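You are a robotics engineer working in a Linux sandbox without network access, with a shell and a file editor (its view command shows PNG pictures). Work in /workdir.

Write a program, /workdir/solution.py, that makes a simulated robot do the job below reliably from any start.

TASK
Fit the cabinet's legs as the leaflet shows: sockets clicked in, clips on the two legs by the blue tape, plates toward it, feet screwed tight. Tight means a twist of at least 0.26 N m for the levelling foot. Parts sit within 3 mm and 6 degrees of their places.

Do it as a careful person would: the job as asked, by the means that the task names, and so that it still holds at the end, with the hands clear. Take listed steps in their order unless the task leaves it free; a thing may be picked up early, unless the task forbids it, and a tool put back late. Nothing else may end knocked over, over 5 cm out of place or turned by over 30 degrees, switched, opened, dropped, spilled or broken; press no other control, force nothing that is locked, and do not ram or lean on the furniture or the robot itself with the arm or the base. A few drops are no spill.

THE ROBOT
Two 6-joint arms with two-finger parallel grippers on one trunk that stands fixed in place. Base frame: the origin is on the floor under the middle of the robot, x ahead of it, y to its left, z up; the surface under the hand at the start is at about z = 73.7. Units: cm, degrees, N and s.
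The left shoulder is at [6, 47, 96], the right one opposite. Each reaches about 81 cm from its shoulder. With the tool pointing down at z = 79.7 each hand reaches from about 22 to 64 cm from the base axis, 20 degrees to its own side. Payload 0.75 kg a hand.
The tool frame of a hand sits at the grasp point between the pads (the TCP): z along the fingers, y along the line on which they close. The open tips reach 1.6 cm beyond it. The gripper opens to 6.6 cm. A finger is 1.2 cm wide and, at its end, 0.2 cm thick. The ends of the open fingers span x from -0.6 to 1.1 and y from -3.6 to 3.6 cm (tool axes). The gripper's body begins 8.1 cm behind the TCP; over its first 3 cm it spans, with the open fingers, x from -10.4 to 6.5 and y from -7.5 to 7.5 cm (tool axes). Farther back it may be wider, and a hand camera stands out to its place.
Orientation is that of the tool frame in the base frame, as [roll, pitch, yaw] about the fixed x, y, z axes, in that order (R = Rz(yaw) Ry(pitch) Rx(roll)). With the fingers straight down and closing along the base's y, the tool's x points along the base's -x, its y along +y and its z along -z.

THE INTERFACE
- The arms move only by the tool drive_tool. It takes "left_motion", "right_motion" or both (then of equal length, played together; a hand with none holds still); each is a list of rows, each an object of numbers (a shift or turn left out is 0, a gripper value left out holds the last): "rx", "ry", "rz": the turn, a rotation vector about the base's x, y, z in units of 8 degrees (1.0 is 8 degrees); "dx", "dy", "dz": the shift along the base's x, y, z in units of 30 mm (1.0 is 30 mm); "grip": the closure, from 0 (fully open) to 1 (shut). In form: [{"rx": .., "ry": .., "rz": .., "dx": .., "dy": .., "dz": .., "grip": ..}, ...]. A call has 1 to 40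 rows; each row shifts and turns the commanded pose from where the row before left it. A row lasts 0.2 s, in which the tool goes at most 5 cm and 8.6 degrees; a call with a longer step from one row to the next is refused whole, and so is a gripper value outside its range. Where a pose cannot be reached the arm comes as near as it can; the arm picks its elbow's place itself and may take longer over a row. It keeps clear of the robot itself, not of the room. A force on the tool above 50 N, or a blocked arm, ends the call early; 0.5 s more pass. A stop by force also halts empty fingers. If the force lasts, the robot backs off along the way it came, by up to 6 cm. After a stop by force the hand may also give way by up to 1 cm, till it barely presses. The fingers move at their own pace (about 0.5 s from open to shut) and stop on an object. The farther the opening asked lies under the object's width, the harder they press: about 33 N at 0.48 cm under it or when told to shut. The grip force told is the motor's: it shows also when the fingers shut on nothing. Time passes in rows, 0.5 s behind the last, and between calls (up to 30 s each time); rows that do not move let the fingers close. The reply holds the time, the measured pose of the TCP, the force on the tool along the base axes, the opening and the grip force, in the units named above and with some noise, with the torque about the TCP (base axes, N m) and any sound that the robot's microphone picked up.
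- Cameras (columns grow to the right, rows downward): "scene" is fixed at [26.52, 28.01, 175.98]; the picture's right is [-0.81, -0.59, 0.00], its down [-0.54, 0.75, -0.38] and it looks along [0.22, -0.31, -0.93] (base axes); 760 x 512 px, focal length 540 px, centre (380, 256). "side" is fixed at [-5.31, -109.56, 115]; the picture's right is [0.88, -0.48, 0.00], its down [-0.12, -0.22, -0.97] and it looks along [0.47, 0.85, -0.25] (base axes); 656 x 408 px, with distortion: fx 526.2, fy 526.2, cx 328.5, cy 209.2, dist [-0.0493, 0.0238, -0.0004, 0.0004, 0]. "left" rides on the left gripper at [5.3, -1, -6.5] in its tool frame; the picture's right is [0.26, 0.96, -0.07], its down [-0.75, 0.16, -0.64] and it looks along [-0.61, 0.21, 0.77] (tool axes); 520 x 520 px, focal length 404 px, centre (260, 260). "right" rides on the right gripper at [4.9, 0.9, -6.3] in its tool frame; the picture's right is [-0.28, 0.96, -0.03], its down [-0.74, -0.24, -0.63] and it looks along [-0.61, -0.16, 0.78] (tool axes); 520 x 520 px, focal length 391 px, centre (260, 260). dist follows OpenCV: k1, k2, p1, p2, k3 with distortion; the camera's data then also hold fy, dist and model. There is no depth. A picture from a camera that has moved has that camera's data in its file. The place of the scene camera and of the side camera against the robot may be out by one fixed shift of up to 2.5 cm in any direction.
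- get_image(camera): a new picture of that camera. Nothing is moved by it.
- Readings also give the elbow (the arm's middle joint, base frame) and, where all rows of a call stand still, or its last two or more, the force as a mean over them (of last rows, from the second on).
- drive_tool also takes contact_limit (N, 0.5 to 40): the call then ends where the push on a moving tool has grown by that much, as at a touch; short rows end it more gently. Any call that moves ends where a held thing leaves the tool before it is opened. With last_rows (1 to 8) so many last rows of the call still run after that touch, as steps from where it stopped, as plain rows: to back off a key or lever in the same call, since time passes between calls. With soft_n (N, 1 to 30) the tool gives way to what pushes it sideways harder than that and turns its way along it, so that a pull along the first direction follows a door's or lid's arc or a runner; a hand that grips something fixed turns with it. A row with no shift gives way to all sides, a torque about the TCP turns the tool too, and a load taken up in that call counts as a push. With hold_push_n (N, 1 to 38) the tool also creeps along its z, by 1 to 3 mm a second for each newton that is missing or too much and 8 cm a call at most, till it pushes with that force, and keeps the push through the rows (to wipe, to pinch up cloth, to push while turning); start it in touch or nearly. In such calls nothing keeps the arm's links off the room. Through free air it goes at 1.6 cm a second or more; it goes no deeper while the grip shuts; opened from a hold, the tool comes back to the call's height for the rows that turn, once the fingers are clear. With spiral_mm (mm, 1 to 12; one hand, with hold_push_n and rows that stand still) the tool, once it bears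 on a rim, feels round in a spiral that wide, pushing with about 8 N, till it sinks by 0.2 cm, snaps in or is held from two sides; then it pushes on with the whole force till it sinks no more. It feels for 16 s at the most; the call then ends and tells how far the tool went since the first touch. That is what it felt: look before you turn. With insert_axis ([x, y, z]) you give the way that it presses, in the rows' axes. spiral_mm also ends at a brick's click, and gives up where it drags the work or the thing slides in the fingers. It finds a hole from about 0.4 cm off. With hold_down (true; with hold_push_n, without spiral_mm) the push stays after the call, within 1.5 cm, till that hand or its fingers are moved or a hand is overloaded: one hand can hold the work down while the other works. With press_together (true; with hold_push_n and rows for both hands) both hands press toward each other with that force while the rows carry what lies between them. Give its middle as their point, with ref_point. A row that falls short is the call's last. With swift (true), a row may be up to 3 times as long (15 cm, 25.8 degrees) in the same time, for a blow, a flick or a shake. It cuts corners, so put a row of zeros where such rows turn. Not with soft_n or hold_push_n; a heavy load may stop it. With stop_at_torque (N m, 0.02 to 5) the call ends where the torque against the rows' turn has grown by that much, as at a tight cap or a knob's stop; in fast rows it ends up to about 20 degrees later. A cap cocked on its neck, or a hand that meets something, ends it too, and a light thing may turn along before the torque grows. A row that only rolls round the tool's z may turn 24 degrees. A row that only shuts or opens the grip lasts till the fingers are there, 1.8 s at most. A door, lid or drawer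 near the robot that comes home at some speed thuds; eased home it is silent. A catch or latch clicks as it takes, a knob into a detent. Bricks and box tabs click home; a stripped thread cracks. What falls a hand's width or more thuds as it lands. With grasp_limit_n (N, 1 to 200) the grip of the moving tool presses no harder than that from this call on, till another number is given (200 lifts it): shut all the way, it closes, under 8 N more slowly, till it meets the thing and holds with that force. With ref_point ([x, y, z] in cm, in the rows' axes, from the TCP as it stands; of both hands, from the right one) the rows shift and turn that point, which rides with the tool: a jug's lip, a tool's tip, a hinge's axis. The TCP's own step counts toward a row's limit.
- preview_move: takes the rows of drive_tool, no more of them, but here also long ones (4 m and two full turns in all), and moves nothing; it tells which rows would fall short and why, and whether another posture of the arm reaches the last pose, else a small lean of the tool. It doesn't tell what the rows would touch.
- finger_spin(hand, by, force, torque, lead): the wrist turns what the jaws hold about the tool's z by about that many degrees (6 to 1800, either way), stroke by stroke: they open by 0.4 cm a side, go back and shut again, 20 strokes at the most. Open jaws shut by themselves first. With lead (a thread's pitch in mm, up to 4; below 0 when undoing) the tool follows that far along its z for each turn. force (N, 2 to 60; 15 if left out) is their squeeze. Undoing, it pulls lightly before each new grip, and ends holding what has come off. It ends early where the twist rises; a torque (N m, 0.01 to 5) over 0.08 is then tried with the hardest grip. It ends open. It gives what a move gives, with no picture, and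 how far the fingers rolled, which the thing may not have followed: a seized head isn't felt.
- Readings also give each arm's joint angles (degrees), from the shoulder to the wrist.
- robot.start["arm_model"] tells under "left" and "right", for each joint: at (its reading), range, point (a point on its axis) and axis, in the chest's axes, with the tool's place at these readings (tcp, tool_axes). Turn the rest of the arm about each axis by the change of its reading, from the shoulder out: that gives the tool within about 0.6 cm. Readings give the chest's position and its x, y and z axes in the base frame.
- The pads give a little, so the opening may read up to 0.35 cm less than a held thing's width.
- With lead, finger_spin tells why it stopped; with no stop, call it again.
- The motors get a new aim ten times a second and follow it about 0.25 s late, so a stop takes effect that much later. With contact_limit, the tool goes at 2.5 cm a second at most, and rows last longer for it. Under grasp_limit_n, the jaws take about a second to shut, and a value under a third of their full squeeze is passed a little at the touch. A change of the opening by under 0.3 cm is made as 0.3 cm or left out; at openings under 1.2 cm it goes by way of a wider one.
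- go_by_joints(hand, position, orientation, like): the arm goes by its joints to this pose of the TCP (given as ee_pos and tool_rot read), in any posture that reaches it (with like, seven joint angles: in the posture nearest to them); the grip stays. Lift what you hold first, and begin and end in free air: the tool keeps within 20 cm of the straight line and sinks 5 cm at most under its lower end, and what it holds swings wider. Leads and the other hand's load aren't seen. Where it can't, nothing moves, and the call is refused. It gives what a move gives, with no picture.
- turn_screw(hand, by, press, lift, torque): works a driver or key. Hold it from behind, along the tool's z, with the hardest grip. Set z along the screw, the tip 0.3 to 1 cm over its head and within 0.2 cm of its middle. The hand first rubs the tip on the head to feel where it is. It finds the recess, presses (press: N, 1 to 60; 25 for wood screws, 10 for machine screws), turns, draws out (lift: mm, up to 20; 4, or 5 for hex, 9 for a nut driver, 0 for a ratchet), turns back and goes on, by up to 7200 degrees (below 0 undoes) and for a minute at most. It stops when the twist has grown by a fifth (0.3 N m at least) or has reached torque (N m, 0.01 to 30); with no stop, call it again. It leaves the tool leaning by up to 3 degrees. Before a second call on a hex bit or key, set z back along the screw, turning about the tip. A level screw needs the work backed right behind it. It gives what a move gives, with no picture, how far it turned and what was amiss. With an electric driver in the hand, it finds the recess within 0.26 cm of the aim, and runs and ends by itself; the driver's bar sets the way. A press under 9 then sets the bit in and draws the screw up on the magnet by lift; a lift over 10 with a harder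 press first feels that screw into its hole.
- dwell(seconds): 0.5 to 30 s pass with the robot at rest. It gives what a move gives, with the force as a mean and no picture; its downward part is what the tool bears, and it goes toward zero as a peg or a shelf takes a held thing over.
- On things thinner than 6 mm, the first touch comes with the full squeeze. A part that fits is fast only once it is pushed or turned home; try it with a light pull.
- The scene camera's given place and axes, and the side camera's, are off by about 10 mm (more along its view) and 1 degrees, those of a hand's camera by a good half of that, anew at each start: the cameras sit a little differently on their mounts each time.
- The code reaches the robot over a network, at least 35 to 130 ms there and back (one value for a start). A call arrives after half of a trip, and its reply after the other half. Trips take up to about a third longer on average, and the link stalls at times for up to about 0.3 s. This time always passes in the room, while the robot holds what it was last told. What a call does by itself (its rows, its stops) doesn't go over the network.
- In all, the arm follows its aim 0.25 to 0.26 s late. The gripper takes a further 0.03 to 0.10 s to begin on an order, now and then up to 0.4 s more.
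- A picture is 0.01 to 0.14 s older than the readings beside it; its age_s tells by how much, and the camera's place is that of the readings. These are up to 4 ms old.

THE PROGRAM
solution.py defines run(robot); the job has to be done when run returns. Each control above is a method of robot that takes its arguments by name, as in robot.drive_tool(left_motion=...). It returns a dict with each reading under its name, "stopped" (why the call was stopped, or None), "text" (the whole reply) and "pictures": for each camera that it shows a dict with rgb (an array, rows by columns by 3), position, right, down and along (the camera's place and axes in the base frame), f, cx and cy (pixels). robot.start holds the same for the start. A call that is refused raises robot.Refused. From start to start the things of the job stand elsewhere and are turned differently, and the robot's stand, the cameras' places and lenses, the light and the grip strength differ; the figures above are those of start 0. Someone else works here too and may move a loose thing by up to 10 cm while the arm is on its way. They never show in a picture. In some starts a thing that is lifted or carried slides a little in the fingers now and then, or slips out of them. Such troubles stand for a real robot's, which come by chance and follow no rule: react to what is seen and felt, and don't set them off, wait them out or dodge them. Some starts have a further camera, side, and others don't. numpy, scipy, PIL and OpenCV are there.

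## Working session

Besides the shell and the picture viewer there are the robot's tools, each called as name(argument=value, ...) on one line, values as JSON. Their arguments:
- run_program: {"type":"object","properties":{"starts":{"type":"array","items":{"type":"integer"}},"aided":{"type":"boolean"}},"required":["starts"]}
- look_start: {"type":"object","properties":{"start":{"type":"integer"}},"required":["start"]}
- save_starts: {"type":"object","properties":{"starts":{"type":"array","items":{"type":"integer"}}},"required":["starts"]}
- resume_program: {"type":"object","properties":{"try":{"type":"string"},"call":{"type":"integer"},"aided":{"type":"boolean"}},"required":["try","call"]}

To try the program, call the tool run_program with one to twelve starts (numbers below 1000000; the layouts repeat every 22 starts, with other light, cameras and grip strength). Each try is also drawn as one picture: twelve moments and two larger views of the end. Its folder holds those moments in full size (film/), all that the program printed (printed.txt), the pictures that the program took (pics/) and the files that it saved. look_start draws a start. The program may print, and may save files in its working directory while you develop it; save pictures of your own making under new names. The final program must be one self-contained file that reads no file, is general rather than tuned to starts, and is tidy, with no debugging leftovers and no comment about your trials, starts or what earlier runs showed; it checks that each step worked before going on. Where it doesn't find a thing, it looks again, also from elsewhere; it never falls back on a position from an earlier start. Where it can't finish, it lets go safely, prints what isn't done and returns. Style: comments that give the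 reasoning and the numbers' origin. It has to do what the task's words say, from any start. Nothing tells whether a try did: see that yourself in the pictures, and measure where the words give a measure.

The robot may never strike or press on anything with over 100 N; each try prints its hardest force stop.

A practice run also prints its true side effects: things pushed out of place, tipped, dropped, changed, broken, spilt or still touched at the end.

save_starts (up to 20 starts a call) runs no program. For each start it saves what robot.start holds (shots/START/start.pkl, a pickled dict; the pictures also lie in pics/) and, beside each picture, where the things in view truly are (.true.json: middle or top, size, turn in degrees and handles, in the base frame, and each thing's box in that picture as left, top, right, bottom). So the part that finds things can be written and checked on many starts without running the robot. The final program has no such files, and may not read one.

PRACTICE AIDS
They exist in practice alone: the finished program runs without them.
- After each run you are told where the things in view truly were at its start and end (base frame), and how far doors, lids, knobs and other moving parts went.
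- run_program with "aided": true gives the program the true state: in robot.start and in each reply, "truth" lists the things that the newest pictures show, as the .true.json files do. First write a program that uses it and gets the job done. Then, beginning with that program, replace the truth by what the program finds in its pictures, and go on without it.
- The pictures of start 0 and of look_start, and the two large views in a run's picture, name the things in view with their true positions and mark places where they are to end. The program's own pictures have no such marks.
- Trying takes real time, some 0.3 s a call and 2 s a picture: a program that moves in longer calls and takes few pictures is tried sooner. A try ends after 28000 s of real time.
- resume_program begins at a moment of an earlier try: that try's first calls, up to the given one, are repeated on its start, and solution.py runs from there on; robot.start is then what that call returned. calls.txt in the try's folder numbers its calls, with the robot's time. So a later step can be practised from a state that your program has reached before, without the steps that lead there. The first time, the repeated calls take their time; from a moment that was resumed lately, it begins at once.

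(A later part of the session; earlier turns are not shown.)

```bash
cd /workdir && cat src/60_bench.py
```

```text
# ---------------------------------------------------------------------------
# The bench: what is where, and the looks that keep this true
# ---------------------------------------------------------------------------

KIT = {"socket": 4, "leg": 4, "clip": 2, "foot": 4}
# The least likeness in the scene picture, where clutter reaches 0.7 (0.4 for the clip's thin outline).
SURE = {"socket": 0.78, "leg": 0.72, "clip": 0.42, "foot": 0.8}
PANEL_DOUBT = (1.0, 1.0, 0.05, 0.2, 0.2, 3.0)


@functools.lru_cache
def hand_points(opening):
    """Points on the hand's underside: the fingers, the cross that its body forms, the camera."""
    half, points = opening / 2, []
    for share in np.linspace(0, 1, 12):
        width, thickness = 0.6 + 1.9 * share, min(0.3 + 4.8 * share, 4.2)
        finger = oblong(-width, width, half, half + thickness, 1.8 - 9.9 * share)
        points += [finger, finger * [1, -1, 1]]
    body = [oblong(-4, 4, -7.5, 7.5, -8.1), oblong(-10.4, 6.5, -2.5, 2.5, -8.1), oblong(4, 6.8, -2.3, 2.3, -5.4)]
    return np.vstack(points + [along(face, 1.2)[0] for face in body])


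class Bench:
    def __init__(self, robot):
        self.link = Link(robot)
        self.arms = [Arm(self.link, side) for side in ("left", "right")]
        self.shapes, self.panel, self.edge, self.scene_pose = None, None, None, None
        self.blocks, self.loose = {}, []
        self.fitted = {corner: {} for corner in CORNERS}  # by kind, with poses in the panel's frame

    @property
    def scale(self):
        return self.panel.shape.scale

    @property
    def table(self):
        return self.panel.place[2] - PANEL[2] * self.scale

    @property
    def boards(self):
        return [self.panel] + list(self.blocks.values())

    def stack(self, corner):
        return {kind: thing.at(self.panel.pose @ thing.pose) for kind, thing in self.fitted[corner].items()}

    def parts(self, but_near=None):
        """All parts on the bench, or those that aren't at or under the given point."""
        parts = self.loose + [thing for corner in CORNERS for thing in self.stack(corner).values()]
        return [part for part in parts
                if but_near is None or norm((part.place - but_near)[:2]) > 2.5 or part.place[2] > but_near[2] + 4]

    def missing(self, kind):
        """How many parts of this kind aren't known to be on the bench or in a hand."""
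        known = self.parts() + [arm.load for arm in self.arms if arm.load]
        return KIT[kind] - sum(part.kind == kind for part in known)

    def clutter(self):
        """What spoils the outline of a dark load by lying behind it."""
        return self.parts() + [Thing(self.shapes["print"], self.panel.pose)]

    def arm_for(self, corner):
        return self.arms["right" in corner]

    def nearer_arm(self, place):
        return min(self.arms, key=lambda arm: norm(arm.shoulder - place))

    def seat(self, kind, corner):
        """Where a part belongs, in the panel's frame."""
        height = {"socket": 0, "foot": self.shapes["socket"].height + self.shapes["leg"].height}
        return frame(np.array(CORNERS[corner]) * self.scale + UP * height.get(kind, self.shapes["socket"].height))

    def standing(self, kind, place, yaw, tilt=0):
        """A loose part with its middle over this place. Upright, it is in its block, or else on its stem."""
        board = next((board for board in self.boards if board.outside(place) < 0), None)
        sunk = tilt == 0 and board is not None and board.kind == HOMES.get(kind)
        part = Thing(self.shapes[kind], frame(axes=rot_z(yaw) @ rot([tilt, 0, 0])), sunk)
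        level = (board.place[2] if board else self.table) - np.vstack(part.bodies)[:, 2].min()
        return part.at(shifted(part.pose, [*(place[:2] - part.middle[:2]), level]))

    def settled(self, part):
        """A part that was seen from afar, where its height hardly shows, brought to rest on what is under it."""
        if not part.fallen:
            return self.standing(part.kind, part.middle, yaw_of(part.pose))
        return self.standing(part.kind, part.middle, heading(part.pose[:3, 2]) + 90, tilt_of(part.pose))

    # Getting about

    def room(self, pose, opening, at=None, load=None):
        """How far the hand and its load stay from everything, apart from what is at the point where they work."""
        hand = hand_points(min(opening, OPENING))
        points = carry(pose, np.vstack([hand] + ([body[::4] for body in load.bodies] if load else [])))
        body = carry(pose, hand[hand[:, 2] < -5])
        gaps = [other.clearance(points) for other in self.parts(but_near=at) if norm((other.pose - pose)[:2, 3]) < 22]
        for board in self.boards:
            some = points if at is None or board.outside(at) > 0 else body
            gaps.append(np.maximum(board.outside(some), some[:, 2] - board.place[2]))
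        return min(np.concatenate(gaps + [body[:, 2] - self.table]))

    def travel(self, arm, goal, grip=None):
        """Goes up, over everything near the way, and down to the goal, with the other arm out of the way."""
        for other in self.arms:
            if other is not arm and norm(other.tool[:3, 3] - self.rest(other)[:3, 3]) > 6:
                self.fly(other, self.rest(other))
        self.fly(arm, goal, grip)

    def fly(self, arm, goal, grip=None):
        here = arm.tool
        way = np.linspace(here[:2, 3], goal[:2, 3], 30)
        tops = [part.top[2] for part in self.parts() if norm(way - part.place[:2], axis=1).min() < 11]
        hang = norm(carry(arm.load.pose, -UP * arm.load.shape.stem)) if arm.load else 2.0
        level = max(tops + [TABLE_GUESS + 4]) + hang + 2.5
        if norm(way[-1] - way[0]) < 0.4:
            level = 0
        first, last = (arm.eased(raised(pose, max(level - pose[2, 3], 0))) for pose in (here, goal))
        # A load goes slowly, so that it wouldn't fly off the table if it slipped out.
        arm.move(*arm.sweep(first, last), arm.eased(goal), pace=2.0 if arm.load else 4.3, grip=grip)

    @staticmethod
    def rest(arm):
        """Before its own shoulder, where it hides nothing from the scene camera."""
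        return frame(arm.shoulder + [19, np.sign(arm.shoulder[1]) * 4, 5], DOWN)

    def park(self):
        for arm in self.arms:
            if arm.command is None:
                arm.back_off()
            if norm(arm.tool[:3, 3] - self.rest(arm)[:3, 3]) > 3:
                self.fly(arm, self.rest(arm))

    # Looking

    def view(self, arm, margin=0.06):
        return View(self.link.picture(arm.side), arm.tool @ arm.mount, finger_bodies(arm.tool, arm.gap, margin))

    def look_at(self, arm, part, axes, distance=13.0):
        """A view of the whole part, with the tool's axes as given, from no nearer than the open hand has room."""
        for further in range(30):
            pose = arm.looking(axes, part.middle, distance + part.shape.height / 2 + further)
            axes = arm.eased(pose)[:3, :3]
            if pose[2, 3] > part.top[2] + 3.5 and arm.slack(pose) > 0.3 and self.room(pose, OPENING) > 1.2:
                break
        self.travel(arm, pose, OPENING)
        return self.view(arm)

    def calibrate(self):
        self.park()
        picture = self.link.picture("scene")
        scene = View(picture, camera_pose(picture))
        rough, middle = panel_by_its_tape(scene), np.array([np.mean(WORK_AREA), 0, TABLE_GUESS])
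        for arm in self.arms:
            if rough is None:
                self.travel(arm, arm.looking(leaning(arm.outward(middle), 0), middle, 55), OPENING)
                rough = panel_by_its_tape(self.view(arm, 0.7))
        if rough is None:
            raise Trouble("the panel isn't to be seen")
        calibration = Calibration(self.arms, *rough)
        calibration.misses(calibration.values)
        for arm in self.arms:
            sights = 0
            for look in LOOKS:
                self.travel(arm, look_pose(arm, calibration.panel, look), OPENING)
                view = self.view(arm, 0.7)
                radius, turn = (10, 9) if sights == 0 else (5, 6)
                fit = find_panel(view, calibration.panel, radius, turn, (4, 4, 3, 4, 4, 5))
                log("cal", arm.side, look, fit, to_six(inv(calibration.panel.pose) @ fit.pose))  #DEV
                if fit.support > 0.85 and fit.count > 70:
                    calibration.add(arm, view, fit)
                    sights += 1
            if sights < 6:
                raise Trouble(f"the {arm.side} hand can't make out the panel")
        log("calibrated", calibration.values, calibration.misses(calibration.values)[41:].std())  #DEV
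        if calibration.misses(calibration.values).std() > 3:
            raise Trouble("the looks at the panel disagree")
        self.panel = calibration.panel
        self.shapes = make_shapes(self.scale)
        # With the panel known, the scene camera's own error shows.
        guesses = [self.panel.at(spun(raised(self.panel.pose, height), turn))
                   for height in (-3, 0, 3) for turn in (-2, 0, 2)]
        pose = (peaks(scene, guesses, grid(8, 0.3), 2.0, scene.mask([]), 1) or [self.panel.pose])[0]
        fit = Fit(scene, self.panel.at(pose), (3, 3, 3, 1, 1, 1), (6, 4, 3, 2, 2))
        self.scene_pose = self.panel.pose @ inv(fit.pose) @ scene.pose

    def note_panel(self, pose):
        pose = upright([*pose[:2, 3], self.panel.place[2]], yaw_of(pose))
        for part in self.loose:
            if self.panel.outside(part.place) < 0:
                part.pose = pose @ inv(self.panel.pose) @ part.pose
        self.panel = self.panel.at(pose)

    def panel_has_turned(self):
        fit = Fit(View(self.link.picture("scene"), self.scene_pose), self.panel, PANEL_DOUBT, (12, 8, 5, 3, 2))
        log("  turned?", fit, to_six(inv(self.panel.pose) @ fit.pose))  #DEV
        return fit.support < 0.3 or abs(yaw_of(inv(self.panel.pose) @ fit.pose)) > 2

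    def survey(self):
        """Finds the panel, the blocks and all loose parts anew, in the scene picture."""
        self.park()
        view = View(self.link.picture("scene"), self.scene_pose)
        known = [part for part in self.loose if part.kind == "socket"]
        # Those that were put on the panel are kept, as a pale one hardly shows there from so far.
        self.loose = [part for part in self.loose if self.panel.outside(part.middle) < 0]
        fit = Fit(view, self.panel, PANEL_DOUBT, (4, 3, 2), self.parts())
        rough = panel_by_its_tape(view) if fit.support < 0.8 else None
        if rough:
            self.note_panel(rough[0])
            fit = Fit(view, self.panel, PANEL_DOUBT, (8, 5, 3, 2), self.parts())
        if fit.support < 0.6:
            raise Trouble("the panel isn't to be seen")
        self.note_panel(fit.pose)
        if self.edge is None:
            self.edge = table_edge(view, self.table, self.panel)
        found = []
        for kind in ("socket", "clip", "leg", "foot"):  # a socket's hole is like a leg, a clip like a foot
            level = self.table + (BOARDS[HOMES[kind]][2] * self.scale if kind in HOMES else 0)
            guess = Thing(self.shapes[kind], frame([np.mean(WORK_AREA), 0, level]))
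            most = len(found) + self.missing(kind)
            for mark, fit in spot(view, guess, 66, 12) if len(found) < most else []:
                new = self.unknown(view, fit.thing, self.parts()) and not near_any(fit.thing, found)
                if mark > SURE[kind] and new and len(found) < most:
                    found.append(fit.thing)
        for name in set(HOMES.values()):
            unseen = Thing(self.shapes[name], frame(UP * (self.table + BOARDS[name][2] * self.scale)))
            inside = [part for part in found if HOMES.get(part.kind) == name and self.panel.outside(part.place) > 0]
            block = find_block(view, self.blocks.pop(name, unseen), inside, found)
            if block:
                self.blocks[name] = block
        for thing in found:
            pixel, yaw = view.project(thing.top)[None], yaw_of(thing.pose)
            part = self.standing(thing.kind, thing.place, yaw)
            if part.sunk:
                yaw = yaw_of(self.blocks[HOMES[thing.kind]].pose)
            elif part.kind == "socket" and known:
                yaw += quarter_turns(part, min(known, key=lambda other: norm(other.place - part.place)))
            self.loose.append(self.standing(thing.kind, view.on_level(pixel, part.top[2])[0], yaw))
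        log("survey", self.edge[0, 3], yaw_of(self.edge), *self.boards, *self.loose)  #DEV

    def sight(self, view, guess, radius, least):
        """The guessed part within about radius, however it rests, if it has this share of a sure likeness; or None."""
        others, close = [part for part in self.parts() if part is not guess], radius < 2
        tilts = [] if close and guess.sunk else RESTS[guess.kind]  # in its block it can't have fallen
        guesses = [guess] + [self.standing(guess.kind, guess.middle, 0, tilt)
                             for tilt in tilts if abs(tilt - tilt_of(guess.pose)) > 14]
        doubt = LEVEL_DOUBT if close and not guess.fallen else FALLEN_DOUBT
        fits = [fit for thing in guesses for mark, fit in spot(view, thing, radius, 1 if close else 8, others, doubt)
                if mark + fit.closeness > least * SURE[guess.kind] + 0.55
                and (close or self.unknown(view, fit.thing, others))]
        best = min(fits, key=lambda fit: norm(fit.thing.middle - guess.middle) - 60 * fit.closeness, default=None)
        log("  sight", *[x for fit in fits for x in (fit, fit.closeness, int(tilt_of(fit.pose)))])  #DEV
        return best and best.thing

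    def unknown(self, view, thing, others):
        """Whether a thing that was spotted is on the table, and isn't one of the others."""
        behind = view.read(view.mask(bodies_of(others)), view.project(thing.middle if thing.fallen else thing.top))
        return carry(inv(self.edge), thing.place)[0] > -2 and not behind and not near_any(thing, others)

    def search(self, kind, near=None):
        """Looks for a part that the scene picture doesn't show, with each hand over its side of the table."""
        places = [arm.shoulder + [ahead, -np.sign(arm.shoulder[1]) * inward, 0] for arm in self.arms
                  for ahead, inward in ((36, 0), (55, 0), (54, 22), (36, 22), (34, 42), (50, 42))]
        if near is not None:
            places = [near] + sorted(places, key=lambda place: norm((place - near)[:2]))
        for place in places:
            arm, part = self.nearer_arm(place), self.standing(kind, place, 0)
            for distance, radius in ((32.0, 15.0), (18.0, 1.9)):  # a second look confirms the first
                view = self.look_at(arm, part, leaning(arm.outward(part.place), 0), distance)
                part = self.sight(view, part, radius, 0.85)
                log("  search", place, part)  #DEV
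                if part is None:
                    break
                part = self.settled(part)
            else:
                self.loose.append(part)
                return part
        raise Trouble(f"no loose {kind} is to be seen")

    def see_panel(self, view, others=()):
        """The panel's pose just as this view has it, so with the view's own small errors."""
        others = self.parts() + list(others)
        pose = self.with_sockets(view, Fit(view, self.panel, PANEL_DOUBT, (14, 8, 5, 3, 3), others), others, 0)
        if pose is None:
            pose = self.with_sockets(view, find_panel(view, self.panel, 3, 6, PANEL_DOUBT, others), others, 50)
        if pose is None:
            raise Trouble("the panel isn't where it was")
        self.note_panel(pose)
        return pose

    def with_sockets(self, view, fit, others, least):
        """Refines a fit of the panel by the sockets on it; from near by, they tell more than its edge.

        Gives None if the picture speaks against it, or confirms fewer than the least number of points."""
        pose, weight, pull = fit.pose, fit.weight + np.diag(1 / np.square(PANEL_DOUBT)), np.zeros(6)
        fits = [fit]
        for stack in self.fitted.values():
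            if "socket" in stack:
                socket = stack["socket"].at(pose @ stack["socket"].pose)
                rest = [other for other in others if other.kind != "socket" or norm(other.place - socket.place) > 4]
                fit = max((Fit(view, socket, PANEL_DOUBT, reaches, rest, about=pose)
                           for reaches in ((14, 8, 5, 3, 3), (30, 20, 12, 6, 3, 3))), key=lambda fit: fit.closeness)
                fits.append(fit)
                if fit.support > 0.75:
                    weight = weight + fit.weight
                    pull += fit.weight @ to_six(inv(pose) @ fit.pose @ inv(stack["socket"].pose))
        pose = pose @ from_six(np.linalg.solve(weight, pull))
        log("  panel", *[f for f in fits if f.count], to_six(inv(self.panel.pose) @ pose), self.panel.at(pose))  #DEV
        if fits[0].support > 0.8 and fits[0].count > 60:  # so much of the panel itself is proof enough
            fits = fits[:1]
        confirmed = sum(fit.support * fit.count for fit in fits)
        count = sum(fit.count for fit in fits if fit.count >= 12)
        return pose if confirmed >= max(0.7 * count, least) else None

    def look_with_load(self, arm, tool, target):
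        """Goes near the tool pose, to where the load doesn't hide the target, and sees the load and the panel.

        A dark load shows well only with the bare panel behind it."""
        view, best = View(self.link.robot.start["pictures"][arm.side], tool), (-np.inf, None)
        bodies = bodies_of(self.clutter())
        ahead = unit(np.cross(tool[:3, 1], UP))
        least = min(self.room(raised(tool, 2.0), arm.gap, target, arm.load) - 0.2, 1.5)
        for forward, sideways, height in itertools.product((-6, -3, 0, 3), (-8, -5.5, -3, 0, 3, 5.5, 8), (3, 6, 9)):
            pose = shifted(tool, ahead * forward + tool[:3, 1] * sideways + UP * height)
            load = arm.load.at(pose @ arm.load.pose)
            view.pose = pose @ arm.mount
            hidden = view.mask(finger_bodies(pose, arm.gap, 0.1) + load.bodies, 6)
            worth = -view.read(hidden, view.project(target + disc(2.4, 0))).mean()
            if load.shape.tint == DARK:
                pixels = view.project(carry(load.pose, disc(2.0, -load.shape.stem)))
                off_panel = self.panel.outside(view.on_level(pixels, self.panel.place[2])) > 0
                worth -= 2 * np.mean(off_panel | view.read(view.mask(bodies), pixels))
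            worth -= 0.03 * norm([forward, sideways, height]) + max(1 - arm.slack(pose), 0)
            if worth > best[0]:  # the way on from there is straight
                room = min(self.room(between(pose, raised(tool, 2.0), share), arm.gap, target, arm.load)
                           for share in (0, 0.3, 0.6))
                best = max(best, (worth - 3 * max(least - room, 0), pose), key=lambda pair: pair[0])
        self.travel(arm, best[1])
        self.check_load(arm)
        view = self.view(arm)
        self.see_load(arm, view)
        return view, self.see_panel(view)

    @staticmethod
    def check_load(arm):
        if arm.empty:
            raise Trouble(f"the {arm.load.kind} slipped out of the fingers")

    def see_load(self, arm, view):
        """Finds how the part lies in the fingers, where it may have slid or swung."""
        load = arm.load.at(arm.tool @ arm.load.pose)
        up, across = load.pose[:3, 2], arm.tool[:3, 1]
        ahead = unit(np.cross(across, up))
        grip = frame(carry(load.pose, UP * GRIPS[load.kind][0] * self.scale), np.c_[ahead, np.cross(up, ahead), up])
        turns = FLUTE_TURNS if load.kind in ("foot", "clip") else [0]
        others = self.clutter() if load.shape.tint == DARK else []
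        load.sunk = load.kind == "leg"  # its tenon is left out until the body is found

        def best_fit(poses):
            return max((Fit(view, load.at(spun(pose, turn)), (0.3, 0.15, 0.3, 1.5, 4.0, 4.0), (12, 8, 5, 3, 3),
                            others, pose @ inv(load.pose) @ grip) for pose in poses for turn in turns),
                       key=lambda fit: fit.closeness)

        fit = best_fit([load.pose])
        if fit.support < 0.85:
            swung = [load.at(grip @ frame(axes=rot_y(angle)) @ inv(grip) @ load.pose) for angle in range(-24, 25, 4)]
            pads, hidden = np.array([ahead, up, across]), view.mask(view.cover)
            poses = [pose for guess in swung for pose in peaks(view, [guess], grid(1.5, 0.1) @ pads, 3.5, hidden, 1)]
            # That search is misled where the hand's shadow makes a pale part dark; fits that begin near it aren't.
            moved = best_fit(poses + [shifted(load.pose, slide) for slide in grid(0.8, 0.35) @ pads])
            moved = max(moved, best_fit([moved.pose]), key=lambda fit: fit.closeness)
            if moved.closeness > fit.closeness + 0.08:
                fit = moved
        if load.kind == "leg":
            load.sunk = False
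            fit = best_fit([spun(fit.pose, tenon_turn(view, fit.thing, others))])
        log("  load", fit, to_six(inv(grip) @ fit.pose @ inv(load.pose) @ grip), fit.thing)  #DEV
        if fit.support < 0.6:
            raise Trouble(f"the {load.kind} can't be made out in the fingers")
        arm.load = load.at(inv(arm.tool) @ fit.pose)
        view.cover += fit.thing.bodies
```

```bash
cd /workdir && cat src/70_handling.py
```

```text
# ---------------------------------------------------------------------------
# Handling the parts
# ---------------------------------------------------------------------------

# Heights on each kind: where the pads should bear, and how low the fingertips may come
# (clear of the socket's flange, and of what the clip and the foot lie on).
GRIPS = {"socket": (1.75, 0.75), "leg": (4.0, 2.5), "clip": (1.05, 0.35), "foot": (0.95, 0.3)}
LEEWAY = 2.0  # how much wider than a part the fingers open
# The push (N) that tries whether a part has found its hole, and how far it then sinks at least;
# on the rim it reads 0.25 at most. The socket's pegs are tight, and the foot soon meets its thread.
ENTRY = {"socket": (16.0, 0.35), "leg": (9.0, 0.38), "clip": (8.0, 0.35), "foot": (7.0, 0.2)}
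LEANS = np.arange(0.0, 46.0, 4.0)
AZIMUTHS = np.arange(-180.0, 180.0, 10.0)
ATTITUDES = np.array([frame(axes=leaning(azimuth, lean)) for lean in LEANS for azimuth in AZIMUTHS])


def grasps(thing, attitudes=ATTITUDES):
    """Tool poses that hold an upright part. The fingers always close level, so a lean doesn't tip it."""
    bearing, lowest = np.array(GRIPS[thing.kind]) * thing.shape.scale
    poses, fingers = attitudes.copy(), attitudes[..., :3, 2]
    beyond = (bearing - lowest - 0.6 * norm(fingers[..., :2], axis=-1)) / -fingers[..., 2]
    poses[..., :3, 3] = carry(thing.pose, UP * bearing) + fingers * (beyond - FINGER_REACH)[..., None]
    return poses


def righting_grasps(part):
    """Tool poses that hold a fallen part by its widest round, closing along the line that it is tilted about;
    and with each, the part's pose in the tool's frame."""
    bearing = part.bodies[0].mean(axis=0)
    height = bearing[2] - np.vstack(part.bodies)[:, 2].min() - 0.35  # the fingertips stay off what it lies on
    spins, tools, loads = range(0, 360, 30 if tilt_of(part.pose) > 165 else 360), [], []
    for spin, side, lean in itertools.product(spins, (-90, 90), range(-48, 49, 4)):
        pose = spun(part.pose, heading(part.pose[2]) - 90 + spin)
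        axes = leaning(yaw_of(pose) + side, lean)
        beyond = min((height - 0.6 * norm(axes[:2, 2])) / -axes[2, 2], 0.8)
        tools.append(frame(bearing + axes[:, 2] * (beyond - FINGER_REACH), axes))
        loads.append(inv(tools[-1]) @ pose)
    return np.array(tools), loads


def alike(thing):
    """The poses in which the part would sit just the same."""
    return np.array([spun(thing.pose, turn) for turn in range(0, 360, thing.shape.period or 15)])


class Hands(Bench):
    # Planning

    def grasp_costs(self, arm, part, goal=None):
        """All grasps of the part, and their strain at the pick and, if there is one, at the goal."""
        poses = grasps(part)
        lift = frame(UP * 2.5)  # the way out of a hole or into one must be in reach, too
        costs = arm.strain(lift @ poses)
        if part.kind == "clip":  # the fingers must miss the plate's corners, which a lean brings nearer
            skew = np.abs(poses[:, :3, 1] @ part.pose[:3, 1])
            costs += np.where(skew + 0.4 * norm(poses[:, :2, 2], axis=1) < 0.42, 3 * skew ** 2, np.inf)
        if part.kind == "leg":  # the tenon has to show: inside the picture, and not behind the leg's own rim
            cameras = poses @ arm.mount
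            rays = unit(carry(part.pose, -UP * part.shape.stem) - cameras[:, :3, 3])
            above = np.degrees(np.arcsin(arm.upper_ray[1]) - np.arcsin((rays * cameras[:, :3, 1]).sum(axis=1)))
            aslant = np.degrees(np.arccos(-rays[:, 2]))
            costs += (np.maximum(above + 8, 0) + 0.4 * np.maximum(28 - aslant, 0)) * (0.1 if goal is None else 1.0)
        if goal is not None:
            lift = frame(UP * (self.way_in(part.kind) + 0.5))
            costs += 1.5 * arm.strain((lift @ alike(goal) @ inv(part.pose))[:, None] @ poses).min(axis=0)
        return poses, costs

    def easiest(self, part, poses, costs, places):
        """(cost, index) of the best tool pose that has room for holding the part at its place."""
        best = np.inf, 0
        for i in np.argsort(costs):
            if costs[i] >= best[0]:
                break
            room = self.room(poses[i], part.shape.waist + LEEWAY, places[i])
            if room > 0.1:
                best = min(best, (costs[i] + 4 * max(1.0 - room, 0), i))
        return best

    def best_grasp(self, arm, part, goal=None, later=0.0):
        """(cost, tool pose) of the easiest grasp, with its later costs; the cost is infinite if there is none."""
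        poses, costs = self.grasp_costs(arm, part, goal)
        cost, i = self.easiest(part, poses, costs + later, [part.place] * len(poses))
        return cost, poses[i]

    def way_in(self, kind):
        """How far a part sinks from its first touch to its seat."""
        return self.shapes["leg"].height if kind == "clip" else self.shapes[kind].stem

    def tool_for(self, arm, goal):
        """The easiest tool pose that brings the load to the goal, or to a pose that is as good."""
        poses = alike(goal) @ inv(arm.load.pose)
        costs = arm.strain(frame(UP * 0.5) @ poses, 140, spare=0)
        if np.isinf(costs.min()):
            raise Trouble(f"the {goal.kind} can't be brought there as it is held")
        return poses[costs.argmin()]

    # Picking and setting down

    def close_look(self, arm, part, grasp):
        """Looks at a loose part from just over its grasp; if it isn't there, from higher up."""
        for distance, radius, least in ((12.5, 1.5, 0.55), (30.0, 13.0, 0.8)):
            seen = self.sight(self.look_at(arm, part, grasp[:3, :3], distance), part, radius, least)
            if seen:
                if norm(seen.middle - part.middle) > 2 and part.sunk and seen.sunk:
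                    break  # its block may have been moved, with all the others in it
                if part.kind == "socket" and not seen.fallen:
                    seen.pose = spun(seen.pose, quarter_turns(seen, part))
                log("  look", distance, seen.place - part.place, seen)  #DEV
                return seen if radius < 2 else self.settled(seen)
        self.loose.remove(part)
        raise Trouble(f"the {part.kind} isn't where it was")

    def take_hold(self, arm, part, grasp):
        """From above the part: down round it, and shut."""
        above = raised(grasp, part.shape.height - GRIPS[part.kind][1] * self.scale + 0.8)
        arm.move(raised(above, max(arm.tool[2, 3] - above[2, 3], 0)), above, pace=2.5, grip=part.shape.waist + LEEWAY)
        arm.settle(above, 0.15, tries=3)
        arm.move(grasp, pace=1.0)
        if not arm.settle(grasp, 0.07, tries=4):
            arm.settle(grasp, 0.2, tries=3)
        log("  round", arm, grasp)  #DEV
        arm.confirm(grasp, 0.5, f"the fingers don't get round the {part.kind}")
        self.shut_on(arm, part)

    def shut_on(self, arm, part):
        arm.set_grip(0)
        if not self.holds(arm, part):
            trouble = Missing if arm.gap < part.shape.waist else Trouble
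            arm.set_grip(OPENING)
            raise trouble(f"the fingers missed the {part.kind}")

    @staticmethod
    def holds(arm, part):
        width = 2 * part.shape.radius if part.fallen else part.shape.waist
        return -0.55 < arm.gap - width < 0.25  # the pads give by up to 0.35

    def pick(self, arm, part, goal=None, later=0.0):
        for _ in range(4):
            part = self.stand_up(part)
            cost, grasp = self.best_grasp(arm, part, goal, later)
            if np.isinf(cost):
                break
            seen = self.close_look(arm, part, grasp)
            near = norm(seen.place - part.place) < 2 and not seen.fallen
            turn = abs(wrap(yaw_of(seen.pose) - yaw_of(part.pose))) if part.kind == "clip" else 0
            part.pose, part.sunk = seen.pose, seen.sunk
            grasp = grasps(part, grasp)
            if near and turn < 8 and arm.slack(raised(grasp, 2.5)) > 0:
                self.take_hold(arm, part, grasp)
                pose = inv(arm.tool) @ part.pose
                pose[1, 3] -= carry(pose, UP * GRIPS[part.kind][0] * self.scale)[1]  # the fingers centre it
                self.lift(arm, part, pose)
                return
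        raise Trouble(f"the {arm.side} hand can't get at the {part.kind}")

    def lift(self, arm, part, pose):
        """Lifts the part that the fingers have shut on, and that has this pose in the tool's frame."""
        self.loose.remove(part)
        arm.load = Thing(part.shape, pose, sunk=False)
        arm.relax()
        arm.move(raised(arm.tool, 2.5), pace=0.6)
        self.check_load(arm)

    @staticmethod
    def let_go(arm):
        arm.relax()
        here, arm.load = arm.tool, None
        arm.set_grip(arm.gap + LEEWAY - 0.3)
        arm.move(raised(here, 3.0), arm.eased(raised(here, 6.0)), pace=1.5)

    def stands(self, kind, taker, goal=None, tilts=()):
        """The poses in which a part can be stood on the panel, or laid at these tilts, and their costs to the taker."""
        poses, costs = [], []
        for x, y in itertools.product((-7.5, -5, -2.5, 0, 2.5, 5, 7.5), (-10, -7, -3, 0, 3, 7)):
            place = carry(self.panel.pose, np.array([x, y, 0]) * self.scale)
            part = self.standing(kind, place, yaw_of(self.panel.pose))
            if near_any(part, self.parts(), 8):
                continue
            for turn in range(0, 360, 15):
                poses.append(spun(part.pose, turn))
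                if turn < (part.shape.period or 1):
                    # Nearer the front, a part that topples may fall off the table.
                    costs.append(self.best_grasp(taker, part.at(poses[-1]), goal)[0] + 0.5 * (y < -5))
                else:
                    costs.append(costs[-(part.shape.period or 15) // 15])
            # Laid down, it costs more than any strain; least where the next go is easiest,
            # which is in the panel's middle, with its top pointing just past the shoulder.
            for tilt, turn in itertools.product(tilts, range(-180, 180, 15)):
                poses.append(self.standing(kind, place, taker.outward(place) - 90 + turn, tilt).pose)
                costs.append(15 + tilt / 3 + abs(abs(turn) - 30) / 10 + norm([x, y]) / 2)
        if not poses:
            raise Trouble(f"there is no place to stand the {kind}")
        return np.array(poses), np.array(costs)

    def best_stand(self, arm, load, stands):
        """(cost, tool pose) for setting this load down in the best of these poses."""
        tools = stands[0] @ inv(load.pose)
        costs = np.where(tools[:, 2, 2] < -0.6, arm.strain(frame(UP) @ tools), np.inf)  # a lean of 53 degrees at most
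        cost, i = self.easiest(load, tools, costs + stands[1], stands[0][:, :3, 3])
        return cost, tools[i]

    def set_down(self, arm, stands):
        cost, tool = self.best_stand(arm, arm.load, stands)
        if np.isinf(cost):
            raise Trouble(f"there is no place to stand the {arm.load.kind}")
        part = arm.load.at(tool @ arm.load.pose)
        if part.fallen:
            self.travel(arm, raised(tool, 3.0))
        else:  # on its narrow stem it has to be set plumb
            self.look_with_load(arm, tool, part.place - UP * part.shape.stem)
            axis = tool[:3, :3] @ arm.load.pose[:3, 2]
            axes = rot(np.degrees(np.cross(axis, UP))) @ tool[:3, :3]
            tool = frame(part.place - axes @ arm.load.place, axes)
            if np.isinf(arm.strain(tool, 140, spare=0)):
                raise Trouble(f"the {part.kind} can't be set down there as it is held")
        arm.move(raised(tool, 2.0), raised(tool, 0.4), pace=2.0)
        arm.settle(raised(tool, 0.4), 0.1, tries=3)
        arm.move(raised(tool, -0.1), pace=0.2)
        arm.push(raised(tool, -0.1), 2.0)
        log("  down", arm, tool)  #DEV
        # A part that has slid in the fingers touches early; a gap of more than that is air.
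        arm.confirm(tool, 1.5, f"the {part.kind} doesn't come down to the panel")
        self.loose.append(self.settled(part.at(arm.tool @ arm.load.pose)))
        self.let_go(arm)
        return self.loose[-1]

    def stand_up(self, part):
        """Stands a fallen part on the panel. The hand takes it leaning one way and sets it down leaning the other,
        which rights it by up to 100 degrees; so it may take several goes."""
        for _ in range(7):
            if not part.fallen:
                return part
            tilts = [tilt for tilt in RESTS[part.kind] if 0 < tilt < tilt_of(part.pose) + 14]
            (poses, loads), offers = righting_grasps(part), []
            for arm in self.arms:
                stands, costs = self.stands(part.kind, arm, tilts=tilts), arm.strain(frame(UP * 2.5) @ poses)
                for i in np.flatnonzero(np.isfinite(costs)):
                    costs[i] += self.best_stand(arm, part.at(loads[i]), stands)[0]
                offers.append((*self.easiest(part, poses, costs, [part.place] * len(poses)), arm, stands))
            cost, i, arm, stands = min(offers, key=lambda offer: offer[0])
            log("  righting", part, cost, arm.side)  #DEV
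            if np.isinf(cost):
                break
            seen = self.close_look(arm, part, poses[i])
            turn = np.degrees(np.cross(part.pose[:3, 2], seen.pose[:3, 2]))[2]
            grasp = upright(seen.middle, turn) @ frame(-part.middle) @ poses[i]
            as_planned = norm(seen.middle - part.middle) < 2 and seen.pose[:3, 2] @ part.pose[:3, 2] > 0.98
            part.pose, part.sunk = seen.pose, seen.sunk
            if as_planned:
                self.travel(arm, raised(grasp, 6.0))
                self.take_hold(arm, part, grasp)
                self.lift(arm, part, loads[i])
                part = self.set_down(arm, stands)
        raise Trouble(f"the fallen {part.kind} can't be stood up")

    def hand_over(self, giver, part, taker, goal):
        """Stands a part on the panel where, and turned so that, the taker can best bring it to the goal."""
        stands = self.stands(part.kind, taker, goal)
        # It has to be set down with the same lean as it is picked with.
        later = [self.best_stand(giver, part.at(inv(grasp) @ part.pose), stands)[0]
                 for grasp in grasps(part)[::len(AZIMUTHS)]]
        self.pick(giver, part, later=np.repeat(later, len(AZIMUTHS)))
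        return self.set_down(giver, stands)

    # Fitting

    def aim_load(self, arm, corner):
        """The tool pose at which the load first touches its hole. Both are taken from one picture,
        so that what is left of the arm's errors drops out."""
        kind = arm.load.kind
        mouth = raised(self.seat(kind, corner), self.way_in(kind))
        goal = arm.load.at(self.panel.pose @ mouth)
        view, panel = self.look_with_load(arm, self.tool_for(arm, goal), goal.place - UP * goal.shape.stem)
        # While the panel is pushed back, the clips' plates creep toward its middle by 2 or 3 degrees.
        lead = 1.3 * np.sign(CORNERS[corner][0]) if kind == "clip" else 0
        goal = upright(carry(panel, mouth[:3, 3]), yaw_of(panel) + lead)
        if kind in ("clip", "foot"):  # a leg has some play in its socket
            leg = self.fitted[corner]["leg"].at(panel @ self.seat("leg", corner))
            others = [part for part in self.parts() if part.kind != "leg"]
            fit = Fit(view, leg, (0.05, 0.05, 0.03, 1.5, 1.5, 0.1), others=others)
            log("  leg top", fit, fit.thing.top - leg.top)  #DEV
            if fit.support > 0.6:
                goal = shifted(goal, fit.thing.top - leg.top)
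        return self.tool_for(arm, arm.load.at(goal))

    @staticmethod
    def sunk_by(arm, touch):
        """How far the load has gone down since the tool had the pose of the first touch."""
        return (carry(touch, arm.load.place) - carry(arm.tool, arm.load.place))[2]

    @staticmethod
    def wiggle(arm, pose, radius, twist, force):
        """Bears down while the load goes once round a small circle and twists to and fro."""
        centre = carry(pose, arm.load.place)
        circle = [turned(shifted(pose, toward(angle) * radius), centre, twist * toward(2 * angle)[1])
                  for angle in range(0, 421, 30)]
        arm.play(arm.track(circle + [pose], force))

    def feel_in(self, arm, touch):
        """Sets the load on its hole and slides it in growing circles until it sinks. Tells whether it did.

        It slides under 4 N: more would drag the loose panel or swing the part in the fingers."""
        force, depth = ENTRY[arm.load.kind]
        twist = 30 if arm.load.kind == "leg" else 12  # degrees for each cm of radius; a leg's turn is hard to see
        arm.move(raised(touch, 2.0), raised(touch, 0.35), pace=2.0)
        arm.settle(raised(touch, 0.35), 0.05, carry(arm.load.pose, -UP * arm.load.shape.stem))
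        arm.move(raised(touch, -0.05), pace=0.2)
        log("  touch", arm, touch)  #DEV
        for radius in (0.0, 0.08, 0.16, 0.24, 0.32):
            if radius:
                self.wiggle(arm, raised(touch, -self.sunk_by(arm, touch)), radius, twist * radius, 3.5)
            arm.push(raised(touch, -self.sunk_by(arm, touch)), force)
            log("  circle", radius, arm, touch)  #DEV
            if self.sunk_by(arm, touch) > depth:
                return True
        return False

    def press_home(self, arm, touch, firmly=False):
        """Pushes the entered load down to its seat, a socket until it clicks. Tells whether it got there."""
        kind, way, force = arm.load.kind, self.way_in(arm.load.kind), 3.0
        # A part that binds would throw the soft arm sideways, so the aim is never far ahead of it.
        while kind != "socket" and force < 16 and (before := self.sunk_by(arm, touch)) < way - 0.4:
            arm.move(raised(touch, -before - (0.5 if before < 3.5 else 0.8)), pace=0.5)
            if self.sunk_by(arm, touch) < before + 0.12:
                force += 1.5
                self.wiggle(arm, raised(touch, -before - 0.1), 0.1, 6.0 if kind == "clip" else 2.0, force)
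            log("  down", force, arm, touch)  #DEV
        # The socket's snap takes up to 32 N, and the joints' friction reads as some newtons more.
        # Under that much, a hand that leans by over 15 degrees cocks the socket; so it leaves that to a new grasp.
        for force in range(18, 70 if firmly or tilt_of(touch) > 165 else 30, 5) if kind == "socket" else (4, 9):
            if self.clicked() or arm.reading("force")[2] > 41:
                break
            arm.push(frame(arm.tool[:3, 3] - UP * 0.05, touch[:3, :3]), force)
            log("  press", force, arm, raised(touch, -way), self.link.heard)  #DEV
        return self.clicked() if kind == "socket" else -0.3 < self.sunk_by(arm, touch) - way < 0.45

    def clicked(self):
        return any(sound in self.link.heard for sound in ("snap", "click"))

    def check_seat(self, arm, kind, corner, axes):
        """Looks at a part on its corner, notes its pose, and returns how far it is off: x, y, z, tilt, turn."""
        view, seat = self.look_at(arm, self.stack(corner)[kind], axes), self.seat(kind, corner)
        panel = self.see_panel(view)
        part = self.fitted[corner].pop(kind)
        turns = {"foot": FLUTE_TURNS, "clip": range(-32, 33, 8)}.get(kind, [0])
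        # Once let go, it may have dropped to its seat.
        poses = [panel @ spun(pose, turn) for pose in (part.pose, seat) for turn in turns]
        hidden = view.mask(view.cover + bodies_of(other for other in self.parts() if other.top[2] > poses[0][2, 3] + 1))
        poses += peaks(view, [part.at(pose) for pose in poses], grid(1.0, 0.1), 3.5, hidden, 1)
        fit = max((Fit(view, part.at(pose), (0.3, 0.3, 0.3, 1.5, 1.5, 6.0), reaches, self.parts())
                   for pose in poses for reaches in ((14, 8, 5, 3, 3), (5, 3, 3))), key=lambda fit: fit.closeness)
        log("  seat", fit, to_six(inv(panel @ seat) @ fit.pose), fit.thing)  #DEV
        if fit.support < 0.55:
            self.fitted[corner][kind] = part
            return np.full(5, np.inf)
        self.fitted[corner][kind] = part.at(inv(panel) @ fit.pose)
        off = inv(panel @ seat) @ fit.pose
        return np.r_[off[:3, 3], tilt_of(off), wrap(yaw_of(off)) if kind == "clip" else 0]

    def insert(self, arm, corner):
        """Brings the load onto its corner; a foot only into the mouth of its thread."""
        kind = arm.load.kind
        for count in range(3):
            if count == 2 and kind == "socket":  # its pegs are hidden, and may lie the other way
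                arm.load.pose = spun(arm.load.pose, 90)
            touch, home = self.aim_load(arm, corner), False
            self.link.heard = ""
            try:
                home = self.feel_in(arm, touch) and (kind == "foot" or self.press_home(arm, touch))
            finally:
                # A part that is well in stays there, whatever has happened: it would pull up what it is in.
                if home or self.sunk_by(arm, touch) > 0.55:
                    self.leave_load(arm, corner)
            if not arm.load:
                return
            arm.relax()
            arm.move(raised(touch, 1.5), pace=0.3)
        raise Trouble(f"the {kind} doesn't go in")

    def leave_load(self, arm, corner):
        """Notes that the load is now on the corner, and that the panel has gone along with it."""
        pose, kind, arm.load = arm.tool @ arm.load.pose, arm.load.kind, None
        off = (pose - self.panel.pose @ self.seat(kind, corner))[:3, 3]
        self.note_panel(shifted(self.panel.pose, off))
        # If it seems lower than its seat, the fingers have slid down on it.
        self.fitted[corner][kind] = Thing(self.shapes[kind], inv(self.panel.pose) @ raised(pose, max(-off[2], 0)))
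```

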